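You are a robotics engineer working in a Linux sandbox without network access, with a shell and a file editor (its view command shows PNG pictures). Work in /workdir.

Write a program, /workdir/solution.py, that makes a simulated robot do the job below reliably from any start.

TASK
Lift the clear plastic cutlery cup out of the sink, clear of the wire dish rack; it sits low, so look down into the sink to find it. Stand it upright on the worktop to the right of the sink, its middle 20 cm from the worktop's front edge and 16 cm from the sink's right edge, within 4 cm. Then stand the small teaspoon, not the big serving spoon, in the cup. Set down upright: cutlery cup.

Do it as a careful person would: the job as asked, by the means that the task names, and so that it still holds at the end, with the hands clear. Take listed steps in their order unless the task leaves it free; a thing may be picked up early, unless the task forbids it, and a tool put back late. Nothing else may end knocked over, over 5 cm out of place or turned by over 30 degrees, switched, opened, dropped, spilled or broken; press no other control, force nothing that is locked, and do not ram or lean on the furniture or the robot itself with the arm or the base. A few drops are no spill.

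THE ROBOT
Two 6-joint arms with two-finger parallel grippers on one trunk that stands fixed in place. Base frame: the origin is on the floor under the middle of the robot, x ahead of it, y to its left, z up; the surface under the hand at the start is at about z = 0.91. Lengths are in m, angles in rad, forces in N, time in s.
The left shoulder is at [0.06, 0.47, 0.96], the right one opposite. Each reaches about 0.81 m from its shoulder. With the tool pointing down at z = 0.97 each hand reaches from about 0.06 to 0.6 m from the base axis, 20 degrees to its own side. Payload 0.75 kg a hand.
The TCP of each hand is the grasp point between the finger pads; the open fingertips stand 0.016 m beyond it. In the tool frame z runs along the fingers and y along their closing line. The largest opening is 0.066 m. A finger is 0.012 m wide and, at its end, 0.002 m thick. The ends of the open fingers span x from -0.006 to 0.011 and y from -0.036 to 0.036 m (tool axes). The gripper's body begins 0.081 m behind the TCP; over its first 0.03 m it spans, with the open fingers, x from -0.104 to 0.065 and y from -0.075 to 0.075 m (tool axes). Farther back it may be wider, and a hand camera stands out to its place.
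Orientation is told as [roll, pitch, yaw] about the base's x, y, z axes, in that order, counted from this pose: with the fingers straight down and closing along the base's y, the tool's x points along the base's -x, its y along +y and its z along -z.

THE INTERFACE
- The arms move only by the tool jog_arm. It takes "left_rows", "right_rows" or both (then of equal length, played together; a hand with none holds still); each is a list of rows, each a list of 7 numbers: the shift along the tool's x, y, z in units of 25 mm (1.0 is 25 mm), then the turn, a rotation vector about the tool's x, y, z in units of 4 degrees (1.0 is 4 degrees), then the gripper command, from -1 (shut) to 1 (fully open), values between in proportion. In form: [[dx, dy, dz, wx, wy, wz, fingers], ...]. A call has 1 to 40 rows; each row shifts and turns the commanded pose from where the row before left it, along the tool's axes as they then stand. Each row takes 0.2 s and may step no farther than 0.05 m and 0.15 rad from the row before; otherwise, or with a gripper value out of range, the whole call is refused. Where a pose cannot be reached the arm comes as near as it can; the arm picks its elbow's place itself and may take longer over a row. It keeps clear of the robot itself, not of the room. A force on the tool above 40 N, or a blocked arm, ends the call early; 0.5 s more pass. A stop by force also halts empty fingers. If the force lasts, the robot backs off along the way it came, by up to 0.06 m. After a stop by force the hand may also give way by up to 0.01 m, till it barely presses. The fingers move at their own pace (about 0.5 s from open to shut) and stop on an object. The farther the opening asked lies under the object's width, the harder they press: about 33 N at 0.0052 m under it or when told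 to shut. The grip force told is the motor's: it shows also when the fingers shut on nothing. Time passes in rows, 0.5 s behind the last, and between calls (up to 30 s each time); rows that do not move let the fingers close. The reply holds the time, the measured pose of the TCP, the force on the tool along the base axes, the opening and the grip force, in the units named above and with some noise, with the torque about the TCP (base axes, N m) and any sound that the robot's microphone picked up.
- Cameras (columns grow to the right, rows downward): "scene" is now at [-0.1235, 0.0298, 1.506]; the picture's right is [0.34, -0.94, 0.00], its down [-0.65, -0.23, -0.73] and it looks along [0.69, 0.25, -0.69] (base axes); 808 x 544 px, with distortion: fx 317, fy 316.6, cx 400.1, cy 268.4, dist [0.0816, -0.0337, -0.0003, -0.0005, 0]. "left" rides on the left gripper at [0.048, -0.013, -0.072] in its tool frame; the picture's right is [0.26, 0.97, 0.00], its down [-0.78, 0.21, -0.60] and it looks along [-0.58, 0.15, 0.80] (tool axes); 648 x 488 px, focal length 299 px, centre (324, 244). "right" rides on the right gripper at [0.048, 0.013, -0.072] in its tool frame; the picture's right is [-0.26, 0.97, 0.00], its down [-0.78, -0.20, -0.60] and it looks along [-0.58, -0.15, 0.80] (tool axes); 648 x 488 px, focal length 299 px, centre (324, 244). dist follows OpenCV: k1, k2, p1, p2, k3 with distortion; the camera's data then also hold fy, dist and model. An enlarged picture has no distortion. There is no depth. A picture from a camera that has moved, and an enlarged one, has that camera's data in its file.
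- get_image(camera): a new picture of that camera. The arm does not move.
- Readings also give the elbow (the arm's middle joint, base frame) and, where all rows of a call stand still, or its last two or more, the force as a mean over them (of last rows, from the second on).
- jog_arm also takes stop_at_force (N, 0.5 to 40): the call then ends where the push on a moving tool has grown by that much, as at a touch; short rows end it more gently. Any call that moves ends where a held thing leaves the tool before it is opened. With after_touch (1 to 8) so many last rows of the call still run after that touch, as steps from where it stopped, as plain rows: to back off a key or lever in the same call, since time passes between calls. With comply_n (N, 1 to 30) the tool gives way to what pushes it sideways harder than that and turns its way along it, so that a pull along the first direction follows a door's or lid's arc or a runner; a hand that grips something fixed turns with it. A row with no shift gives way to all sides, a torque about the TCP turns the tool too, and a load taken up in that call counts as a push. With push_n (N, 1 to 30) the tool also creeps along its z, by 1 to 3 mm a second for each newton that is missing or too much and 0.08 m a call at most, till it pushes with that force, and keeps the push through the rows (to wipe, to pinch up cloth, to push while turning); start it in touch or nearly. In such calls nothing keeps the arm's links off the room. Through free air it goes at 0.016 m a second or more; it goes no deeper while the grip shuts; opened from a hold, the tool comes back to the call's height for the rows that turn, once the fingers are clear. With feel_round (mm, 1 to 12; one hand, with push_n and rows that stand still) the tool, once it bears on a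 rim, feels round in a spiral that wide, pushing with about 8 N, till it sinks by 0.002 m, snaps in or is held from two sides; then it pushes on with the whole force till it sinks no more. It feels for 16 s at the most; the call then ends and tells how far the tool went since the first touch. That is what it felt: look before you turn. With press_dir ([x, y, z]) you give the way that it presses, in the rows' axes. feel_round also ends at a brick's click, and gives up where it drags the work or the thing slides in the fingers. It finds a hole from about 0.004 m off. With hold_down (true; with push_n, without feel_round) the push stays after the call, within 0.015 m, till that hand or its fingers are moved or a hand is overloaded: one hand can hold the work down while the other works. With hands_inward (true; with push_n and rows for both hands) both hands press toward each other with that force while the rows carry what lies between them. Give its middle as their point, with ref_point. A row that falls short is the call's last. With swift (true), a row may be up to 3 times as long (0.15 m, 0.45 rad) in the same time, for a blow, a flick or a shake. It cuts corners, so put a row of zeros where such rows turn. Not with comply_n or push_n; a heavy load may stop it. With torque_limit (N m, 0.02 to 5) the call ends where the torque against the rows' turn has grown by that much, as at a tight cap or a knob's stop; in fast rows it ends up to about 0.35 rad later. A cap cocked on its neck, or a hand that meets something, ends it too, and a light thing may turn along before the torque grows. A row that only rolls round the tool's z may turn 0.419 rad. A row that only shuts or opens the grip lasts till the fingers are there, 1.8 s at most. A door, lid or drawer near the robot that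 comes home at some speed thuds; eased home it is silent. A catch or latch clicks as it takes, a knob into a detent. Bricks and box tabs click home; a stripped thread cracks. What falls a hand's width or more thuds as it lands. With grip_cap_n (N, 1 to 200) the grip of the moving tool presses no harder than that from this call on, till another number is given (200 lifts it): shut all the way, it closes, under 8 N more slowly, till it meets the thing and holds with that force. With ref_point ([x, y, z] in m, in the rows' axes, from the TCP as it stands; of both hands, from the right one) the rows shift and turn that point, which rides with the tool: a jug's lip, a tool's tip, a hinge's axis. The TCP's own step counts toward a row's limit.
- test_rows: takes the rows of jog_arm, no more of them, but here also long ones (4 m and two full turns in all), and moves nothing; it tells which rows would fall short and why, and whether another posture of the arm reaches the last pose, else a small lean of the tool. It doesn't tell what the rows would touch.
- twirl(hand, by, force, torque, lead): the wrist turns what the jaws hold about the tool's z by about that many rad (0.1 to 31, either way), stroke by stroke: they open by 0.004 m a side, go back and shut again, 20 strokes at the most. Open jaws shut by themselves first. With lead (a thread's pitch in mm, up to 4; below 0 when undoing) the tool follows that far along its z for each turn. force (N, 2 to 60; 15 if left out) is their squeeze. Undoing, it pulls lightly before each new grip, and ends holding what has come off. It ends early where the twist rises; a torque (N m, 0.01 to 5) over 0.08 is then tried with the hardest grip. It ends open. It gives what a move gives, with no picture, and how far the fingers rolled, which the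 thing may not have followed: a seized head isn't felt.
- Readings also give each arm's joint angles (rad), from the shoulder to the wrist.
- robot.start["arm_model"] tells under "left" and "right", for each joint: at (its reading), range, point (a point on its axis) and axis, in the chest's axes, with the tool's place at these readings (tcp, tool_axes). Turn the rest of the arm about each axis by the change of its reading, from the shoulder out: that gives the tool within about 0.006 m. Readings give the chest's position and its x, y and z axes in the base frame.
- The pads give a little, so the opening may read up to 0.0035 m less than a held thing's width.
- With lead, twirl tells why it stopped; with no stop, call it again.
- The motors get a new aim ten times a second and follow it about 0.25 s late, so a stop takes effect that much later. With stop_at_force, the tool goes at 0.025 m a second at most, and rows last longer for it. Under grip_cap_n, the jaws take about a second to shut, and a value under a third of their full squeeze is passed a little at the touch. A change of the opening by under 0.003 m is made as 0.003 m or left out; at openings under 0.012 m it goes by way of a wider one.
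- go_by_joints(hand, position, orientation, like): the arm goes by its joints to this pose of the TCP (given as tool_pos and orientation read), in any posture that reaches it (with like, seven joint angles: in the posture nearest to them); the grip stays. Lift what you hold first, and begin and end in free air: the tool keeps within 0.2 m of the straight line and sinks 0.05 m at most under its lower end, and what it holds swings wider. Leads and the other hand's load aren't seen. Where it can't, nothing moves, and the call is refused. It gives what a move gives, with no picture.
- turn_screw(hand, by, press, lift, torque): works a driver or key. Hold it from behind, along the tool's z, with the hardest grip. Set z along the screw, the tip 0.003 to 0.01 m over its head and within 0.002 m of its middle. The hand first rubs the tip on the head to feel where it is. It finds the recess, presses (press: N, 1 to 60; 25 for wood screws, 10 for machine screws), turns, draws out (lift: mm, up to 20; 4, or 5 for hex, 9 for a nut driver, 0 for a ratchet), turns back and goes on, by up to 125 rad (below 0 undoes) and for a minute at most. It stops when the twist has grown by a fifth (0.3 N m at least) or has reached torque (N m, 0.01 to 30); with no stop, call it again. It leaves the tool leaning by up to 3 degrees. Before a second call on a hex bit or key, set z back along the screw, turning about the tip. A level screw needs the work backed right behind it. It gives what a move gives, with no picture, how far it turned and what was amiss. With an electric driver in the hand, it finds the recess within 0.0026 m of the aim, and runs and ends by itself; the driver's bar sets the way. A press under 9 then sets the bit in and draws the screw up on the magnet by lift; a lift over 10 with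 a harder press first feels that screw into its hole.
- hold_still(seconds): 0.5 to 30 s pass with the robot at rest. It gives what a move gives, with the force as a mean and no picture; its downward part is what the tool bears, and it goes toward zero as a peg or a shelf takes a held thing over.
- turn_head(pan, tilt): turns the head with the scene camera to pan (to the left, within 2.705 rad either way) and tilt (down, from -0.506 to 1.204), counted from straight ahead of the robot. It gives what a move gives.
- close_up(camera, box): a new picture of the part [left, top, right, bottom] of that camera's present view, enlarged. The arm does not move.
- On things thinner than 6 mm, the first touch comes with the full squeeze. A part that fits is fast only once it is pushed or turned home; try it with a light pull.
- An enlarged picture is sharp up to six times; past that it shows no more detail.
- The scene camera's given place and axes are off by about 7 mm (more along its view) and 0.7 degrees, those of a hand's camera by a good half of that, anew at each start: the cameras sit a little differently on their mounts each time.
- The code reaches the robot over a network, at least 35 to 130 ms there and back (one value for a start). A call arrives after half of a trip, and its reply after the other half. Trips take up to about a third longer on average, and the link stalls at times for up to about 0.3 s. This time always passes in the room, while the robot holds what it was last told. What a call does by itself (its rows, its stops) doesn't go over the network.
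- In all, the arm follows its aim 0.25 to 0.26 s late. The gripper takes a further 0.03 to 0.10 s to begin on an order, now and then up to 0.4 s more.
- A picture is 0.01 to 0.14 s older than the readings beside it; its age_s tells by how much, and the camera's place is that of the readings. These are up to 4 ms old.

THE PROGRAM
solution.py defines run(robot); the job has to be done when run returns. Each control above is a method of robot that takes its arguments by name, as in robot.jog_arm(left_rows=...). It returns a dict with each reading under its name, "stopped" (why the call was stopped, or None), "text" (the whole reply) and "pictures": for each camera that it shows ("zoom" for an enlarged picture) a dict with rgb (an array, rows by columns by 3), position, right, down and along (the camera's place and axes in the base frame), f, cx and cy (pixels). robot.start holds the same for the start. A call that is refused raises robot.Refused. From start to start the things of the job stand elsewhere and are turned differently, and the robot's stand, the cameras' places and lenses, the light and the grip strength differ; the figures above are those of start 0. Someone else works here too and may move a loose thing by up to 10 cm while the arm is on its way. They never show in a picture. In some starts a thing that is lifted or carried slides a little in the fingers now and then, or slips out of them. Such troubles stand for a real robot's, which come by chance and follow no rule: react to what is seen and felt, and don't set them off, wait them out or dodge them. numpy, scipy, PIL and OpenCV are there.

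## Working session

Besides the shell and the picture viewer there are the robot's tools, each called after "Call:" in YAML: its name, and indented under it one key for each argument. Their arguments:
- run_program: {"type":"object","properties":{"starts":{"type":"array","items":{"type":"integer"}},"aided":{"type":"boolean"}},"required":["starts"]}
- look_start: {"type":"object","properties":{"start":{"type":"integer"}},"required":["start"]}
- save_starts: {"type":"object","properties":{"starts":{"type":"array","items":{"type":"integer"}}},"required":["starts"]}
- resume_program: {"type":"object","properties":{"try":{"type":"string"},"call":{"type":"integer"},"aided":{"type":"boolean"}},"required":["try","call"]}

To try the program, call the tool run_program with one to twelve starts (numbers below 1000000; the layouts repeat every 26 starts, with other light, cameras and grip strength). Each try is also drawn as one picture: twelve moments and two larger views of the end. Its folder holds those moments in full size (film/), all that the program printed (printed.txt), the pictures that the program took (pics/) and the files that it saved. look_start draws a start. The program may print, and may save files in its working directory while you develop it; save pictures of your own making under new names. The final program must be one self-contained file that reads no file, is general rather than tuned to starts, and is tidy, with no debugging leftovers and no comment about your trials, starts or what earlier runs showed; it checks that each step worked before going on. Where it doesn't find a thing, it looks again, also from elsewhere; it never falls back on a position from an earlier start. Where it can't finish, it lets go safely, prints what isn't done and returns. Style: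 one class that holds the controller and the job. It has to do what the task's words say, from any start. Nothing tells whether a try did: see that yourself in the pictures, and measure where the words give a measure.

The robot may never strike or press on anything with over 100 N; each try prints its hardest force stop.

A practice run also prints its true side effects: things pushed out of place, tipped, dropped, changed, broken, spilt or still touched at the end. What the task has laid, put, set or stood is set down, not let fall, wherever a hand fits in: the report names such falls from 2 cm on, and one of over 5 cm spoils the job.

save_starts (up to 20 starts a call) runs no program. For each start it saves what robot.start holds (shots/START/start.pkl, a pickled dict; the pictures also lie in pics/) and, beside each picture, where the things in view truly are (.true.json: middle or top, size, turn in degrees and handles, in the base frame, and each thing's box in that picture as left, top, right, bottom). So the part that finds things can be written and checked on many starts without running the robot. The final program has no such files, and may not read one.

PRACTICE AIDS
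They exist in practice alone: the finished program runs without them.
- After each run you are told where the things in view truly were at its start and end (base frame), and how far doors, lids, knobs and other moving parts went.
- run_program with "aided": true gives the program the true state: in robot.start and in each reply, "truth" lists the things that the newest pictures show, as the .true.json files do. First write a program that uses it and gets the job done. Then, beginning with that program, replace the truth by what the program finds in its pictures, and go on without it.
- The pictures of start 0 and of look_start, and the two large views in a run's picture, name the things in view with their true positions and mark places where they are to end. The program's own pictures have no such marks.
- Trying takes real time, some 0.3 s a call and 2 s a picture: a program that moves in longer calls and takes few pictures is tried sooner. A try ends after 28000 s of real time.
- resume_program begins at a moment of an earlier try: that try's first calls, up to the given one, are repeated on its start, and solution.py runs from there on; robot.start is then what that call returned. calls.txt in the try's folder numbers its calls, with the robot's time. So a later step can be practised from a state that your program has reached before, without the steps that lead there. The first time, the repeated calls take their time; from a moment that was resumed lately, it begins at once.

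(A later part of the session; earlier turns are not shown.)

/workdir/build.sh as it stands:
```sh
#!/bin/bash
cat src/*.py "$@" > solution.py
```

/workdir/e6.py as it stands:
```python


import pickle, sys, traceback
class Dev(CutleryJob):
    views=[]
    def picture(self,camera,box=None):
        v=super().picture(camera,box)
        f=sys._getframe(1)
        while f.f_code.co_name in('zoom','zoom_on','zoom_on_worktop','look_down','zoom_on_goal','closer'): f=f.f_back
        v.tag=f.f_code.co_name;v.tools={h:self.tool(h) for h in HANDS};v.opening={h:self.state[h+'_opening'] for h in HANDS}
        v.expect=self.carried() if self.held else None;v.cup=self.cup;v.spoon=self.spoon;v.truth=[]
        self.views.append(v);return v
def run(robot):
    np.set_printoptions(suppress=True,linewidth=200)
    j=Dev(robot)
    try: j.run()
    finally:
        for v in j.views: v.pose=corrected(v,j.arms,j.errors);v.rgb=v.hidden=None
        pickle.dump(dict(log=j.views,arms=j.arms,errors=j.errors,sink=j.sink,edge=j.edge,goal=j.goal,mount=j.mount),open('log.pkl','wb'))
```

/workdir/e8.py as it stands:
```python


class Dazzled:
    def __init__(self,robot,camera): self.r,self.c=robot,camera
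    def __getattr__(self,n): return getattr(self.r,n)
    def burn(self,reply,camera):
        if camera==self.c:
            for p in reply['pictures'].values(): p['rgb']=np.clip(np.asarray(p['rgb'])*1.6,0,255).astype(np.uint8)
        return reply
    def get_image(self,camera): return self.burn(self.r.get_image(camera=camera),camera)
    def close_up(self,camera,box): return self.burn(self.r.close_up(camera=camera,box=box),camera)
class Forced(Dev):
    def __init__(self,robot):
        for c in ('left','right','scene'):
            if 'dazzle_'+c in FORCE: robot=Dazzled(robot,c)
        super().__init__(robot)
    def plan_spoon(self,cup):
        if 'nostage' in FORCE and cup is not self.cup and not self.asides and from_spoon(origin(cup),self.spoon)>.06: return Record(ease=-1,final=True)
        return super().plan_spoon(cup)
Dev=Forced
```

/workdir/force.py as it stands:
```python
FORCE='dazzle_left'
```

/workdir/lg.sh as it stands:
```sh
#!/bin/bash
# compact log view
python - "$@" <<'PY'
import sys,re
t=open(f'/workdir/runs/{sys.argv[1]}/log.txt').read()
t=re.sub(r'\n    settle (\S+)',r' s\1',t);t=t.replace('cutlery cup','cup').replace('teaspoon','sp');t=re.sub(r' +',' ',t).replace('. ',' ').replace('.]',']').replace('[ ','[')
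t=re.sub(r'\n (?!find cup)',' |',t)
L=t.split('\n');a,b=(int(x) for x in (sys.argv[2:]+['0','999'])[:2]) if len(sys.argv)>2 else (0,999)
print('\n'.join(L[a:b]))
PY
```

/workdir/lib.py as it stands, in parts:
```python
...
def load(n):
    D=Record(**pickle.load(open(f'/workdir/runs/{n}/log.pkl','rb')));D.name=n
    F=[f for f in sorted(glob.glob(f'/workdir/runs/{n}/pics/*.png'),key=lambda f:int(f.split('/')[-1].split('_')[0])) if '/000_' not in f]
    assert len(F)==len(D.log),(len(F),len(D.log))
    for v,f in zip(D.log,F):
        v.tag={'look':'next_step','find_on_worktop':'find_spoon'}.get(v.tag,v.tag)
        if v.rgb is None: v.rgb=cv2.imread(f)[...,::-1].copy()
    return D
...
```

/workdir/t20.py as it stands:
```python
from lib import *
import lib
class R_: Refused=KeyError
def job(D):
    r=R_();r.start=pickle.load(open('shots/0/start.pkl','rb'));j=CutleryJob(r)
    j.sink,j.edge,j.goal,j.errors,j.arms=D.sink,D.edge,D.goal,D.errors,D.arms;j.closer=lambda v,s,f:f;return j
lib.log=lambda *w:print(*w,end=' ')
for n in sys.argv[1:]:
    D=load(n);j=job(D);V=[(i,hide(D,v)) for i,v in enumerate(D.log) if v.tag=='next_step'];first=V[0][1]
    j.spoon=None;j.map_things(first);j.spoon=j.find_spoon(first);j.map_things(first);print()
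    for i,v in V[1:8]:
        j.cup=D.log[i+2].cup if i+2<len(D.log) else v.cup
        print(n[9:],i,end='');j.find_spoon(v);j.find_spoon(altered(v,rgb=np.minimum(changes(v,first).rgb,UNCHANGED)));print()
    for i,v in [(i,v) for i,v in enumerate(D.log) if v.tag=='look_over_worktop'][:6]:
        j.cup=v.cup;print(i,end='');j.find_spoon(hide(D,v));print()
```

```bash
cd /workdir; for s in 422 431 419; do ./lg.sh 025_start$s | sed -E 's/ s-?[0-9]\.[0-9]//g' | cut -c1-330; done; echo "FORCE='dazzle_right'" > force.py; ./build.sh e6.py e8.py force.py; python -c "import solution"
```

```text
matches 27 of 9
edges -0.14 [-0.118 -0.119 -0.118 -0.117 -0.118 -0.118]
goal [0.453 -0.1844 0.91 ] t 52
 find cup scene 0.27 [0.506 -0.609 0.91 ] -78 |find sp scene 1.27 0.01 [0.449 -0.25 0.91 ] 154
SPOON right 0.75 False 71 [[0.0, 0.0, -1.0], [0.001, 0.0, 0.016]] [0.464 -0.374 0.91 ] t 52 |hover 0.99 0.36 [-43 -86 0 -5 -0 7]
SETBACK the sp is no longer where it was
 find cup scene 0.24 [0.507 -0.42 0.91 ] -69 |find sp scene 1.02 0.00 [0.515 -0.194 0.911] 157
SPOON right 0.75 False 57 [[-0.259, 0.0, -0.966], [0.003, 0.0, 0.018]] [0.464 -0.374 0.91 ] t 78 |hover 1.24 1.00 [-11 -2 -0 -4 0 -0] |table [1.1 -2.1 -0.3] |shut 0.0046 |carry 1.00 0 |down [-1 1 1.1]
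 find cup scene 0.26 [0.51 -0.418 0.91 ] -87 |find sp scene 1.14 0.00 [0.465 -0.371 0.91 ] 92 |sink 0.70 0.72 [0.473 0.073 0.655]
CUP left 0.51 False 14 [0.312 -0.005 0.91 ] t 144 |hover 0.75 0.72 [0 1 1 1 0 0] |shut 0.0012 |held cup 0.53 1.04 [0 -4 -7 -1 2 1] |carry 1.00 0 |held cup 0.59 1.10 [-0 0 0 -0 -0 -0] |carry 1.00 0 |down [0.6 -0.3 -1.4]
 find cup scene 0.59 [0.311 -0.006 0.909] -30 |find sp scene 1.13 0.00 [0.465 -0.372 0.91 ] 92
CUP right 0.98 True 35 [0.453 -0.184 0.91 ] t 192 |hover 0.57 0.75 [4 2 -2 -0 -1 -0] |shut 0.0013 |held cup 0.39 1.07 [-0 -4 2 -1 -0 -1] |carry 1.00 0 |held cup 0.39 0.51 [-2 4 -4 0 1 0] |carry 0.95 0 |down [2.3 0.3 -0 ]
 find cup scene 0.51 [0.452 -0.183 0.911] 180 |find sp scene 1.11 0.00 [0.465 -0.371 0.911] 92
SPOON right 0.69 True 10 [[0.5, 0.0, -0.866], [-0.044, 0.0, 0.018]] [0.452 -0.158 0.98 ] t 243 |hover 1.00 1.00 [-1 0 1 3 -2 -1] |table [1.3 -0.2 2 ] |shut 0.0073
STOPPED stopped in row 3 (right hand): the held thing left the tool; the commanded pose is now the measured one
SETBACK the sp did not come up
 find cup scene 0.51 [0.452 -0.182 0.911] 180 |stands 0.05 |find sp scene 1.22 0.01 [0.463 -0.382 0.91 ] 89
SPOON right 0.65 True 11 [[0.5, 0.0, -0.866], [-0.05, 0.0, 0.015]] [0.452 -0.158 0.98 ] t 284 |hover 0.96 0.68 [-4 3 -1 1 1 -1] |table [0.5 -0.3 2.6] |shut 0.0073 |carry 1.00 6 |cup below 0.50 0.92 [-1 0 0 0 -1 0] |held spoon 1.04 0.77 [1 -1 1 -5 -0 0] |carry 1.00 6 |in [0 -0.3 -1.3] 0.0073
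 find cup scene 0.49 [0.452 -0.183 0.911] 180 |stands 0.42

matches 36 of 9
edges -0.123 [-0.118 -0.118 -0.118 -0.119 -0.118 -0.119 -0.119]
goal [0.5027 -0.0337 0.91 ] t 53
 find cup scene 0.28 [0.546 -0.164 0.91 ] -10 |find sp scene 1.26 0.03 [0.509 -0.119 0.914] 102
SPOON right 0.75 False 99 [[0.5, 0.0, -0.866], [-0.001, 0.0, 0.015]] [0.513 -0.224 0.91 ] t 53 |hover 1.14 1.00 [-1 -1 -0 0 0 4] |table [-1.4 -1.6 0.8] |shut 0.0046 |carry 1.00 0
travel right [0.045 0.011 0.009 0.002 0.001 0.001] [0.016 0.04 ] |down [2.1 -1.3 -0.2]
 find cup scene 0.29 [0.545 -0.169 0.91 ] -14 |find sp scene 1.20 0.02 [0.505 -0.227 0.91 ] -3 |sink 0.67 0.66 [0.522 0.225 0.656]
CUP left 0.83 False 12 [0.393 0.026 0.91 ] t 137 |hover 0.61 0.72 [-1 1 1 1 0 -0] |shut 0.0014 |held cup 0.47 1.03 [-1 2 -2 0 1 1] |carry 1.00 0 |held cup 0.38 0.84 [13 -3 -4 -1 -4 0] |carry 0.76 0 |down [1.7 0.5 -2.6]
 find cup scene 0.54 [0.383 0.022 0.91 ] 30 |find sp scene 1.21 0.02 [0.506 -0.227 0.91 ] -3
CUP left 0.83 True 50 [0.503 -0.034 0.91 ] t 188 |hover 0.26 0.83 [27 -102 0 -1 0 7]
SETBACK the cup is no longer where it was
 find cup scene 0.53 [0.364 -0.037 0.91 ] 32 |find sp scene 1.21 0.02 [0.505 -0.227 0.91 ] -3
CUP right 0.89 True 20 [0.503 -0.034 0.91 ] t 206 |hover 0.50 0.90 [1 -1 -0 1 1 -0] |shut 0.0014 |held cup 0.47 0.28 [1 1 1 0 0 0] |carry 1.00 0 |held cup 0.41 0.57 [2 -1 -7 -0 -1 1] |carry 1.00 0 |down [0.8 -0.3 3 ]
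 find cup scene 0.51 [0.501 -0.034 0.911] 69 |find sp scene 1.15 0.02 [0.505 -0.227 0.91 ] -3
SPOON right 0.75 True 10 [[0.5, 0.0, -0.866], [-0.044, 0.0, 0.018]] [0.507 -0.019 0.983] t 252 |hover 1.03 1.00 [2 -1 -1 -6 1 2] |table [-0.6 2.6 -0.5] |shut 0.0081 |carry 0.97 36 |cup below 0.46 0.90 [0 -2 0 1 -0 1] |held spoon 1.02 0.82 [4 0 -1 0 1 0] |carry 1.00 36 |in [0.7 1.7 1.4] 0.0078
 find cup scene 0.46 [0.501 -0.034 0.911] 70 |stands 0.94

matches 14 of 9
edges -0.126 [-0.118 -0.118 -0.118 -0.119 -0.119]
goal [0.4495 0.1161 0.91 ] t 47
 find cup scene 0.26 [0.501 -0.038 0.909] 1 |find sp scene 1.42 0.01 [0.315 0.057 0.91 ] 110
SPOON right 0.75 False 98 [[0.5, 0.0, -0.866], [0.006, 0.0, 0.018]] [0.401 -0.074 0.91 ] t 47 |hover 1.40 0.90 [4 0 -1 -6 0 -1] |table [2 1.3 0.4] |shut 0.0040 |carry 1.00 0 |down [0.4 0.1 0.7]
 find cup scene 0.26 [0.5 -0.038 0.91 ] 3 |find sp scene 1.33 0.03 [0.397 -0.072 0.91 ] -31 |sink 0.63 0.61 [0.472 0.377 0.659]
CUP left 0.98 True 12 [0.45 0.116 0.91 ] t 118 |hover 0.70 0.81 [-2 -2 -3 1 0 -0] |shut 0.0012 |held cup 0.55 1.10 [-0 -0 2 -1 0 1] |carry 0.95 0 |held cup 0.50 1.04 [2 -1 -3 -1 1 -0] |carry 0.97 0 |down [-0.1 1.4 -2.6]
 find cup scene 0.65 [0.448 0.116 0.909] 0 |find sp scene 1.34 0.03 [0.397 -0.072 0.91 ] -31
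SPOON left 0.69 True 10 [[0.5, 0.0, -0.866], [-0.044, 0.0, 0.018]] [0.448 0.091 0.98 ] t 167 |hover 0.92 0.92 [-49 65 -2 -5 0 7]
SETBACK the sp is no longer where it was
 find cup scene 0.65 [0.448 0.116 0.909] 0 |stands 0.09 |find sp scene 1.20 0.06 [0.394 0.01 0.91 ] -21
SPOON left 0.51 True 12 [[0.707, 0.0, -0.707], [-0.048, 0.0, 0.017]] [0.448 0.099 0.983] t 186 |hover 1.27 1.00 [6 -3 -0 14 -1 -1] |table [-0.5 2.3 2.3] |shut 0.0068 |carry 1.00 30
travel left [0.034 0.025 0.028 0.028 0.017 0.01 0.006] [0.033 0.057]
SETBACK the sp did not get to its place |down [1.4 3.5 -0.2]
 find cup scene 0.65 [0.448 0.116 0.91 ] 0 |stands 0.08 |find sp scene 1.18 0.07 [0.392 0.018 0.91 ] -21
SPOON left 0.50 True 9 [[0.259, 0.0, -0.966], [-0.047, 0.0, 0.016]] [0.448 0.099 0.983] t 236 |hover 0.93 0.60 [1 -2 -0 1 -0 -4] |table [0.4 0.8 1.9] |shut 0.0071 |carry 0.72 30 |cup below 0.63 0.93 [-0 -0 -0 0 1 0] |held spoon 0.93 0.78 [6 1 -0 8 2 -1] |carry 0.85 30 |in [1.2 -2.2 2.4] 0.0071
 find cup scene 0.62 [0.448 0.116 0.91 ] 0 |stands 0.65
```

Call:
run_program:
  starts: [420,439,432]
  aided: true

```text
start 420: the program ran to its end; ended at 287 s after 187 calls; force stops 0; side effects: none; picture: runs/026_start420/film.png
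truly, at the start (base frame, m): cutlery cup middle [0.468, 0.162, 0.709], turned -95.0 degrees; right worktop top [0.58, -0.63, 0.91], turned -90.0 degrees; teaspoon middle [0.381, -0.114, 0.917], turned -146.0 degrees; cutlery cup top [0.471, 0.169, 0.66], turned -90.0 degrees; dishwasher power button middle [0.292, -0.205, 0.771], slid to -0.0 (shut 0.0, open 0.002); dishwasher program dial middle [0.283, -0.265, 0.777], turned to 0.0 degrees (shut 0.0, open 240.0); green mug middle [0.601, -0.246, 0.955], turned -120.0 degrees
truly, at the end (base frame, m): cutlery cup middle [0.457, -0.094, 0.964], turned -40.0 degrees; right worktop top [0.58, -0.63, 0.91], turned -90.0 degrees; teaspoon middle [0.466, -0.067, 0.978], turned -128.0 degrees; cutlery cup top [0.453, -0.087, 0.914], turned -36.0 degrees; dishwasher start button middle [0.292, -0.545, 0.771], slid to -0.0 (shut 0.0, open 0.002); side plate middle [0.65, -0.65, 0.92], turned -90.0 degrees; cream bowl middle [0.64, -0.41, 0.932], turned -90.0 degrees
truly, parts that move: dishwasher power button slides from 0 (shut) to 2 (open) mm: -0 at the start, -0 to -0 on the way, -0 at the end; dishwasher program dial turns from 0 (shut) to 240 (open) degrees: 0 at the start, 0 to 0 on the way, 0 at the end; dishwasher start button slides from 0 (shut) to 2 (open) mm: -0 at the start, -0 to -0 on the way, -0 at the end; disposer button slides from 0 (shut) to 5 (open) mm: -0 at the start, -0 to -0 on the way, -0 at the end; tap lever turns from 0 (shut) to 30 (open) degrees: -0 at the start, -0 to -0 on the way, -0 at the end; right sink cupboard door turns from 0 (shut) to 108 (open) degrees: 0 at the start, 0 to 0 on the way, 0 at the end
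Done: the cutlery cup stands in its place with the teaspoon in it.

start 439: the program ran to its end; ended at 303 s after 185 calls; force stops 0; side effects: none; picture: runs/026_start439/film.png
truly, at the start (base frame, m): cutlery cup middle [0.568, 0.262, 0.709], turned -95.0 degrees; right worktop top [0.68, -0.53, 0.91], turned -90.0 degrees; teaspoon middle [0.521, -0.019, 0.917], turned -151.0 degrees; dishwasher power button middle [0.392, -0.105, 0.771], slid to -0.0 (shut 0.0, open 0.002); dishwasher program dial middle [0.383, -0.165, 0.777], turned to 0.0 degrees (shut 0.0, open 240.0); green mug middle [0.701, -0.146, 0.955], turned -120.0 degrees
truly, at the end (base frame, m): cutlery cup middle [0.546, -0.001, 0.964], turned -25.0 degrees; right worktop top [0.68, -0.53, 0.91], turned -90.0 degrees; teaspoon middle [0.546, 0.022, 0.976], turned -120.0 degrees; dishwasher start button middle [0.392, -0.445, 0.771], slid to -0.0 (shut 0.0, open 0.002); serving spoon middle [0.47, -0.858, 0.916], turned -90.0 degrees
truly, parts that move: dishwasher power button slides from 0 (shut) to 2 (open) mm: -0 at the start, -0 to -0 on the way, -0 at the end; dishwasher program dial turns from 0 (shut) to 240 (open) degrees: 0 at the start, 0 to 0 on the way, 0 at the end; dishwasher start button slides from 0 (shut) to 2 (open) mm: -0 at the start, -0 to -0 on the way, -0 at the end; disposer button slides from 0 (shut) to 5 (open) mm: -0 at the start, -0 to -0 on the way, -0 at the end; tap lever turns from 0 (shut) to 30 (open) degrees: -0 at the start, -0 to -0 on the way, -0 at the end; right sink cupboard door turns from 0 (shut) to 108 (open) degrees: 0 at the start, 0 to 0 on the way, 0 at the end
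Setback: the teaspoon is no longer where it was
Done: the cutlery cup stands in its place with the teaspoon in it.

start 432: the program ran to its end; ended at 249 s after 154 calls; force stops 0; side effects: none; picture: runs/026_start432/film.png
truly, at the start (base frame, m): cutlery cup middle [0.468, 0.212, 0.709], turned -95.0 degrees; teaspoon middle [0.35, -0.157, 0.917], turned 81.0 degrees; dishwasher power button middle [0.292, -0.155, 0.771], slid to -0.0 (shut 0.0, open 0.002); dishwasher program dial middle [0.283, -0.215, 0.777], turned to 0.0 degrees (shut 0.0, open 240.0); green mug middle [0.601, -0.196, 0.955], turned -120.0 degrees
truly, at the end (base frame, m): cutlery cup middle [0.459, -0.049, 0.964], turned -51.0 degrees; right worktop top [0.58, -0.58, 0.91], turned -90.0 degrees; teaspoon middle [0.475, -0.021, 0.98], turned -141.0 degrees; dishwasher start button middle [0.292, -0.495, 0.771], slid to -0.0 (shut 0.0, open 0.002); side plate middle [0.65, -0.6, 0.92], turned -90.0 degrees
truly, parts that move: dishwasher power button slides from 0 (shut) to 2 (open) mm: -0 at the start, -0 to -0 on the way, -0 at the end; dishwasher program dial turns from 0 (shut) to 240 (open) degrees: 0 at the start, 0 to 0 on the way, 0 at the end; dishwasher start button slides from 0 (shut) to 2 (open) mm: -0 at the start, -0 to -0 on the way, -0 at the end; disposer button slides from 0 (shut) to 5 (open) mm: -0 at the start, -0 to -0 on the way, -0 at the end; tap lever turns from 0 (shut) to 30 (open) degrees: -0 at the start, -0 to -0 on the way, -0 at the end; temperature collar turns from 0 (shut) to 90 (open) degrees: -0 at the start, -0 to -0 on the way, -0 at the end; right sink cupboard door turns from 0 (shut) to 108 (open)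 degrees: 0 at the start, 0 to 0 on the way, 0 at the end
Setback: the cutlery cup is no longer where it was
Done: the cutlery cup stands in its place with the teaspoon in it.
```

```bash
cd /workdir; for s in 420 439 432; do head -2 runs/026_start$s/log.txt; done; echo "FORCE='dazzle_scene'" > force.py; ./build.sh e6.py e8.py force.py; python -c "import solution"
```

```text
matches 26 of 9
edges -0.127 [-0.123 -0.119 -0.117 -0.118]
matches 26 of 9
edges -0.141 [-0.121 -0.12  -0.119 -0.12 ]
matches 14 of 9
edges -0.138 [-0.119 -0.119 -0.119 -0.119 -0.119 -0.118]
```

Call:
run_program:
  starts: [424,430,437]
  aided: true

```text
start 424: the program ran to its end; ended at 1249 s after 530 calls; force stops 0; side effects: none; picture: runs/027_start424/film.png
truly, at the start (base frame, m): cutlery cup middle [0.468, 0.162, 0.709], turned -95.0 degrees; teaspoon middle [0.345, -0.297, 0.917], turned 69.0 degrees; dishwasher power button middle [0.292, -0.205, 0.771], slid to -0.0 (shut 0.0, open 0.002); dishwasher program dial middle [0.283, -0.265, 0.777], turned to 0.0 degrees (shut 0.0, open 240.0); green mug middle [0.601, -0.246, 0.955], turned -120.0 degrees
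truly, at the end (base frame, m): cutlery cup middle [0.31, -0.009, 0.964], turned -120.0 degrees; right worktop top [0.58, -0.63, 0.91], turned -90.0 degrees; teaspoon middle [0.345, -0.297, 0.917], turned 69.0 degrees; cutlery cup top [0.316, -0.004, 0.914], turned -115.0 degrees; dishwasher start button middle [0.292, -0.545, 0.771], slid to -0.0 (shut 0.0, open 0.002); side plate middle [0.65, -0.65, 0.92], turned -90.0 degrees; cream bowl middle [0.64, -0.41, 0.932], turned -90.0 degrees
truly, parts that move: dishwasher power button slides from 0 (shut) to 2 (open) mm: -0 at the start, -0 to -0 on the way, -0 at the end; dishwasher program dial turns from 0 (shut) to 240 (open) degrees: 0 at the start, 0 to 0 on the way, 0 at the end; dishwasher start button slides from 0 (shut) to 2 (open) mm: -0 at the start, -0 to -0 on the way, -0 at the end; disposer button slides from 0 (shut) to 5 (open) mm: -0 at the start, -0 to -0 on the way, -0 at the end; tap lever turns from 0 (shut) to 30 (open) degrees: -0 at the start, -0 to -0 on the way, -0 at the end; right sink cupboard door turns from 0 (shut) to 108 (open) degrees: 0 at the start, 0 to 0 on the way, 0 at the end; temperature collar turns from 0 (shut) to 90 (open) degrees: -0 at the start, -0 to -0 on the way, -0 at the end; tap spout turns from 0 (shut) to 60 (open) degrees: 0 at the start, 0 to 0 on the way, 0 at the end
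Setback: the cutlery cup is not to be seen
Setback: the cutlery cup is not to be seen
Setback: the cutlery cup is not to be seen
Setback: the cutlery cup is not to be seen
Setback: the cutlery cup is not to be seen
Setback: the cutlery cup is not to be seen
Setback: the cutlery cup is not to be seen
Setback: the cutlery cup is not to be seen
Setback: the cutlery cup is not to be seen
Setback: the cutlery cup is not to be seen
Setback: the cutlery cup is not to be seen
Setback: the cutlery cup is not to be seen
Not done: placing the cutlery cup and standing the teaspoon in it.

start 430: the program ran to its end; ended at 1859 s after 1168 calls; force stops 0; side effects: none; picture: runs/027_start430/film.png
truly, at the start (base frame, m): cutlery cup middle [0.468, 0.362, 0.709], turned -95.0 degrees; right worktop top [0.58, -0.43, 0.91], turned -90.0 degrees; teaspoon middle [0.3, -0.143, 0.917], turned 63.0 degrees; cutlery cup top [0.471, 0.369, 0.66], turned -90.0 degrees; dishwasher start button middle [0.292, -0.345, 0.771], slid to -0.0 (shut 0.0, open 0.002); serving spoon middle [0.37, -0.758, 0.916], turned -90.0 degrees; side plate middle [0.65, -0.45, 0.92], turned -90.0 degrees; dish brush middle [0.546, 0.423, 0.722], turned -89.0 degrees
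truly, at the end (base frame, m): cutlery cup middle [0.452, 0.12, 0.964], turned -70.0 degrees; right worktop top [0.58, -0.43, 0.91], turned -90.0 degrees; teaspoon middle [0.43, -0.06, 0.917], turned -50.0 degrees; green mug middle [0.601, -0.046, 0.955], turned -120.0 degrees; cream bowl middle [0.64, -0.21, 0.932], turned -90.0 degrees; dishwasher program dial middle [0.283, -0.065, 0.777], turned to 0.0 degrees (shut 0.0, open 240.0); dishwasher power button middle [0.292, -0.005, 0.771], slid to -0.0 (shut 0.0, open 0.002); juice glass middle [0.8, -0.11, 0.956], turned -90.0 degrees; plastic lid middle [0.75, 0.1, 0.915], turned -90.0 degrees; dishwasher start button middle [0.292, -0.345, 0.771], slid to -0.0 (shut 0.0, open 0.002); side plate middle [0.65, -0.45, 0.92], turned -90.0 degrees
truly, parts that move: dishwasher start button slides from 0 (shut) to 2 (open) mm: -0 at the start, -0 to -0 on the way, -0 at the end; dishwasher program dial turns from 0 (shut) to 240 (open) degrees: 0 at the start, 0 to 0 on the way, 0 at the end; dishwasher power button slides from 0 (shut) to 2 (open) mm: -0 at the start, -0 to -0 on the way, -0 at the end; disposer button slides from 0 (shut) to 5 (open) mm: -0 at the start, -0 to -0 on the way, -0 at the end; tap lever turns from 0 (shut) to 30 (open) degrees: -0 at the start, -0 to -0 on the way, -0 at the end; temperature collar turns from 0 (shut) to 90 (open) degrees: -0 at the start, -0 to -0 on the way, -0 at the end; tap spout turns from 0 (shut) to 60 (open) degrees: 0 at the start, 0 to 0 on the way, 0 at the end; right sink cupboard door turns from 0 (shut) to 108 (open) degrees: 0 at the start, 0 to 0 on the way, 0 at the end
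Setback: the cutlery cup is no longer where it was
Setback: the cutlery cup is no longer where it was
Setback: the fingers missed the teaspoon
Setback: the cutlery cup is no longer where it was
Setback: the teaspoon is no longer where it was
Setback: the cutlery cup is no longer where it was
Setback: the fingers missed the teaspoon
Setback: the fingers missed the teaspoon
Setback: the cutlery cup is no longer where it was
Setback: the cutlery cup is no longer where it was
Not done: standing the teaspoon in the cup.

start 437: the program ran to its end; ended at 1299 s after 540 calls; force stops 0; side effects: none; picture: runs/027_start437/film.png
truly, at the start (base frame, m): cutlery cup middle [0.518, 0.212, 0.709], turned -95.0 degrees; right worktop top [0.63, -0.58, 0.91], turned -90.0 degrees; teaspoon middle [0.424, -0.339, 0.917], turned 33.0 degrees; dishwasher power button middle [0.342, -0.155, 0.771], slid to -0.0 (shut 0.0, open 0.002); dishwasher program dial middle [0.333, -0.215, 0.777], turned to 0.0 degrees (shut 0.0, open 240.0); green mug middle [0.651, -0.196, 0.955], turned -120.0 degrees
truly, at the end (base frame, m): cutlery cup middle [0.391, 0.017, 0.964], turned -60.0 degrees; right worktop top [0.63, -0.58, 0.91], turned -90.0 degrees; teaspoon middle [0.424, -0.339, 0.917], turned 33.0 degrees; cutlery cup top [0.389, 0.025, 0.914], turned -56.0 degrees; dishwasher start button middle [0.342, -0.495, 0.771], slid to -0.0 (shut 0.0, open 0.002)
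truly, parts that move: dishwasher power button slides from 0 (shut) to 2 (open) mm: -0 at the start, -0 to -0 on the way, -0 at the end; dishwasher program dial turns from 0 (shut) to 240 (open) degrees: 0 at the start, 0 to 0 on the way, 0 at the end; dishwasher start button slides from 0 (shut) to 2 (open) mm: -0 at the start, -0 to -0 on the way, -0 at the end; disposer button slides from 0 (shut) to 5 (open) mm: -0 at the start, -0 to -0 on the way, -0 at the end; tap lever turns from 0 (shut) to 30 (open) degrees: -0 at the start, -0 to -0 on the way, -0 at the end; right sink cupboard door turns from 0 (shut) to 108 (open) degrees: 0 at the start, 0 to 0 on the way, 0 at the end; temperature collar turns from 0 (shut) to 90 (open) degrees: -0 at the start, -0 to -0 on the way, -0 at the end; tap spout turns from 0 (shut) to 60 (open) degrees: 0 at the start, 0 to 0 on the way, 0 at the end
Setback: the cutlery cup is not to be seen
Setback: the cutlery cup is not to be seen
Setback: the cutlery cup is not to be seen
Setback: the cutlery cup is not to be seen
Setback: the cutlery cup is not to be seen
Setback: the cutlery cup is not to be seen
Setback: the cutlery cup is not to be seen
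Setback: the cutlery cup is not to be seen
Setback: the cutlery cup is not to be seen
Setback: the cutlery cup is not to be seen
Setback: the cutlery cup is not to be seen
Setback: the cutlery cup is not to be seen
Not done: placing the cutlery cup and standing the teaspoon in it.
```

```bash
cd /workdir
for s in 424 437; do ./lg.sh 027_start$s 0 16| sed -E 's/ s-?[0-9]\.[0-9]//g' | cut -c1-330; done;  ./lg.sh 027_start430 0 40| sed -E 's/ s-?[0-9]\.[0-9]//g' | cut -c1-250
cat > t33.py <<'E'
exec(open('t20.py').read().split('lib.log=')[0])
ims=[]
for n in ('027_start424','027_start437'):
    D=load(n)
    k=[i for i,v in enumerate(D.log) if v.tag=='next_step'][1]
    L=[(i,v) for i,v in enumerate(D.log) if i>=k and v.tag in('next_step','look_over_worktop')][:4]
    for i,v in L:
        im=v.rgb[...,::-1]
        if v.camera=='scene': im=np.clip(im*1.6,0,255).astype(np.uint8)
        ims.append(cv2.resize(im,(480,360)))
cv2.imwrite('v.png',np.vstack([np.hstack(ims[k:k+4]) for k in range(0,8,4)]))
E
python t33.py
```

```text
matches 28 of 9
edges -0.133 [-0.113 -0.108 -0.108 -0.112 -0.11 -0.106 -0.108]
goal [0.4532 -0.0913 0.91 ] t 49
 find cup scene 0.31 [0.486 -0.216 0.91 ] -15 |find sp scene 1.43 0.00 [0.338 -0.301 0.91 ] 69 |sink 0.73 0.75 [0.476 0.167 0.659]
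CUP left 0.97 False 14 [0.313 -0.002 0.91 ] t 66 |hover 0.78 0.75 [0 1 -1 1 0 0] |shut 0.0010 |held cup 0.40 1.10 [-5 -2 -5 -1 -1 0] |carry 0.93 0 |held cup 0.23 1.12 [10 -0 -3 -0 -1 1] |carry 0.93 0 |down [0.2 0.9 -6.6]
 find cup scene 0.31 [0.487 -0.216 0.91 ] -15
 find cup right 0.25 [0.491 0.008 0.909] 88
 find cup left 0.33 [0.32 -0.006 0.91 ] -30
 find cup right 0.22 [0.596 0.002 0.91 ] -90
 find cup right 0.21 [0.59 -0.283 0.91 ] 84 |find sp scene 1.43 0.00 [0.339 -0.301 0.909] 69 |sink 0.39 0.38 [0.465 0.24 0.738] |sink 0.41 0.40 [0.525 0.147 0.609] |sink 0.42 0.41 [0.52 0.133 0.604] |sink 0.41 0.43 [0.455 0.248 0.637]
 find cup right 0.21 [0.523 0.01 0.909] -178
 find cup left 0.34 [0.32 -0.006 0.91 ] -30
 find cup right 0.22 [0.616 0.002 0.91 ] -91
 find cup right 0.22 [0.542 -0.403 0.91 ] -79
SETBACK the cup is not to be seen
 find cup scene 0.31 [0.489 -0.215 0.91 ] -15 |find sp scene 1.44 0.00 [0.339 -0.301 0.91 ] 69 |sink 0.39 0.39 [0.49 0.157 0.613] |sink 0.42 0.41 [0.455 0.239 0.68 ] |sink 0.41 0.40 [0.52 0.134 0.605] |sink 0.43 0.42 [0.508 0.384 0.606]
matches 33 of 9
edges -0.143 [-0.119 -0.118 -0.117 -0.119 -0.119]
goal [0.4989 -0.034 0.91 ] t 58
 find cup scene 0.26 [0.546 -0.165 0.91 ] -9 |find sp scene 0.92 0.00 [0.427 -0.339 0.911] 33 |sink 0.70 0.69 [0.52 0.223 0.66 ]
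CUP left 0.83 False 12 [0.388 0.025 0.91 ] t 75 |hover 0.76 0.76 [1 2 -1 1 0 0] |shut 0.0011 |held cup 0.44 1.04 [1 -0 -3 -1 -0 0] |carry 0.88 0 |held cup 0.45 0.83 [1 -2 -1 -1 1 -0] |carry 0.74 0 |down [-1.4 0.9 -0.1]
 find cup scene 0.26 [0.361 0.149 0.91 ] -179
 find cup right 0.18 [0.596 0.069 0.91 ] 89
 find cup left 0.35 [0.385 0.029 0.91 ] 30
 find cup right 0.26 [0.63 0.03 0.91] -88
 find cup right 0.25 [0.622 -0.335 0.911] 180 |find sp scene 0.92 0.00 [0.426 -0.339 0.911] 33 |sink 0.40 0.39 [0.499 0.296 0.739] |sink 0.43 0.42 [0.497 0.289 0.741] |sink 0.39 0.41 [0.558 0.188 0.618] |sink 0.40 0.39 [0.555 0.3 0.617]
 find cup right 0.19 [0.602 0.067 0.91 ] -89
 find cup left 0.34 [0.385 0.029 0.91 ] 31
 find cup right 0.17 [0.628 0.024 0.91 ] -88
 find cup right 0.23 [0.616 -0.335 0.91 ] -159
SETBACK the cup is not to be seen
 find cup scene 0.26 [0.544 -0.167 0.91 ] -9 |find sp scene 0.92 0.00 [0.427 -0.339 0.911] 33 |sink 0.39 0.38 [0.498 0.279 0.642] |sink 0.43 0.42 [0.549 0.209 0.652] |sink 0.41 0.43 [0.558 0.188 0.619] |sink 0.43 0.41 [0.555 0.299 0.619]
matches 28 of 9
edges -0.143 [-0.136 -0.131 -0.133 -0.133 -0.134 -0.13 ]
goal [0.4531 0.128 0.91 ] t 50
 find cup scene 0.27 [0.515 -0.031 0.91 ] 87 |find sp scene 1.10 0.00 [0.312 -0.137 0.911] 63 |sink 0.72 0.70 [0.477 0.371 0.658]
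CUP left 0.97 True 10 [0.453 0.128 0.91 ] t 66 |hover 0.77 0.79 [-0 -0 -1 1 0 -0] |shut 0.0012 |held cup 0.21 1.00 [6 1 9 -0 -2 -0] |carry 1.00 0 |held cup 0.25 0.92 [2 1 1 -0 -0 0] |carry 1.00 0 |down [0.7 0.7 2.1]
 find cup scene 0.27 [0.515 -0.031 0.91 ] 87
 find cup right 0.50 [0.454 0.131 0.91 ] 21 |find sp scene 1.08 0.00 [0.313 -0.137 0.91 ] 62
SPOON right 0.75 False 98 [[0.5, 0.0, -0.866], [0.006, 0.0, 0.018]] [0.404 -0.062 0.91 ] t 136 |hover 1.11 0.86 [-11 6 -0 -1 -0 -0] |table [0.3 -1 2.1] |shut 0.0043 |carry 0.97 0 |down [-2 0.5 1.5]
 find cup scene 0.28 [0.515 -0.031 0.91 ] 87
 find cup right 0.50 [0.454 0.131 0.91 ] 21 |find sp scene 0.82 0.05 [0.409 -0.055 0.911] -34
SPOON left 0.69 True 10 [[0.5, 0.0, -0.866], [-0.044, 0.0, 0.018]] [0.463 0.108 0.98 ] t 203 |hover 0.89 1.00 [-5 -6 1 15 -2 2] |table [1.4 1.3 1 ] |shut 0.0074 |carry 0.90 6 |cup below 0.09 0.93 [6 2 0 -1 1 -2]
SETBACK the cup is no longer where it was |down [-2.2 -1.8 -0.3]
 find cup scene 0.27 [0.515 -0.032 0.91 ] 87
 find cup right 0.50 [0.454 0.131 0.91 ] 21 |stands 0.04 |find sp scene 0.87 0.01 [0.409 -0.051 0.91 ] -35
SPOON left 0.65 True 11 [[0.5, 0.0, -0.866], [-0.05, 0.0, 0.015]] [0.462 0.108 0.98 ] t 280 |hover 0.90 0.74 [-7 -8 -1 15 1 0] |table [1.4 -0.4 2.2] |shut 0.0076 |carry 0.92 6 |cup below 0.19 0.95 [13 7 0 0 -0 -1]
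SETBACK the cup is no longer where it was |down [0.9 -1 -0.3]
 find cup scene 0.26 [0.515 -0.031 0.91 ] 89
 find cup right 0.49 [0.454 0.131 0.91 ] 21 |stands 0.05 |find sp scene 0.92 0.01 [0.413 -0.049 0.91 ] -38
SPOON left 0.56 True 10 [[0.5, 0.0, -0.866], [-0.044, 0.0, 0.018]] [0.463 0.109 0.98 ] t 370 |hover 0.79 1.00 [-4 -9 1 13 -3 -1] |table [1.9 0.2 5.4] |shut 0.0000
SETBACK the fingers missed the sp
 find cup scene 0.28 [0.515 -0.03 0.91 ] 89
 find cup right 0.49 [0.454 0.131 0.91 ] 21 |stands 0.04 |find sp scene 0.95 0.01 [0.414 -0.047 0.911] -41
SPOON left 0.48 True 10 [[0.5, 0.0, -0.866], [-0.044, 0.0, 0.018]] [0.463 0.108 0.98 ] t 427 |hover 0.76 1.00 [-3 -9 1 13 -3 -0] |table [2.4 1.4 2.4] |shut 0.0074 |carry 0.91 6 |cup below 0.08 0.93 [7 2 0 -1 1 -1]
SETBACK the cup is no longer where it was |down [0.8 0.3 -0.8]
 find cup scene 0.27 [0.515 -0.031 0.91 ] 87
 find cup right 0.52 [0.453 0.131 0.91 ] 22 |stands 0.05 |find sp scene 0.96 0.00 [0.42 -0.043 0.91 ] -44
SPOON right 0.57 False 74 [[0.0, 0.242, -0.97], [0.009, -0.002, 0.019]] [0.434 -0.062 0.91 ] t 510 |hover 1.19 0.77 [52 -64 1 -16 -1 1]
SETBACK the sp is no longer where it was
 find cup scene 0.28 [0.515 -0.031 0.91 ] 87
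 find cup right 0.51 [0.454 0.131 0.91 ] 21 |stands 0.04 |find sp scene 1.41 0.01 [0.422 -0.116 0.911] -43
SPOON left 0.51 True 12 [[0.707, 0.0, -0.707], [-0.048, 0.0, 0.017]] [0.463 0.108 0.98 ] t 549 |hover 1.41 1.00 [3 -14 0 -16 -1 0] |hover 1.38 1.00 [-1 1 1 -16 -1 -0] |table [1.3 -1.6 1.4] |shut 0.0068 |carry 1.00 6 |cup below 0.09 0.92 [5 5 0 1 1 -1
SETBACK the cup is no longer where it was |down [1.5 -0 -0.6]
 find cup scene 0.26 [0.514 -0.031 0.91 ] 87
 find cup right 0.49 [0.454 0.131 0.91 ] 21 |stands 0.04 |find sp scene 0.71 0.00 [0.425 -0.119 0.91 ] -47
SPOON right 0.57 False 75 [[0.0, 0.242, -0.97], [0.001, -0.002, 0.019]] [0.434 -0.062 0.91 ] t 638 |hover 1.46 0.93 [-3 -14 -1 12 0 1] |table [2 1.2 2.6] |shut 0.0046 |carry 1.00 0 |down [-0 -3.6 4.4]
 find cup scene 0.28 [0.515 -0.031 0.91 ] 87
 find cup right 0.50 [0.454 0.131 0.91 ] 21 |stands 0.04 |find sp scene 0.93 0.03 [0.447 -0.059 0.91 ] -36
SPOON right 0.57 False 75 [[0.0, 0.242, -0.97], [0.001, -0.002, 0.019]] [0.434 -0.062 0.91 ] t 708 |hover 1.39 1.00 [-5 -11 1 3 0 4] |table [0.2 0.2 2.7] |shut 0.0046 |carry 1.00 0 |down [-2.4 1 1 ]
 find cup scene 0.28 [0.515 -0.031 0.91 ] 87
 find cup right 0.52 [0.454 0.13 0.91 ] 21 |stands 0.04 |find sp scene 1.16 0.00 [0.442 -0.051 0.911] -33
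```

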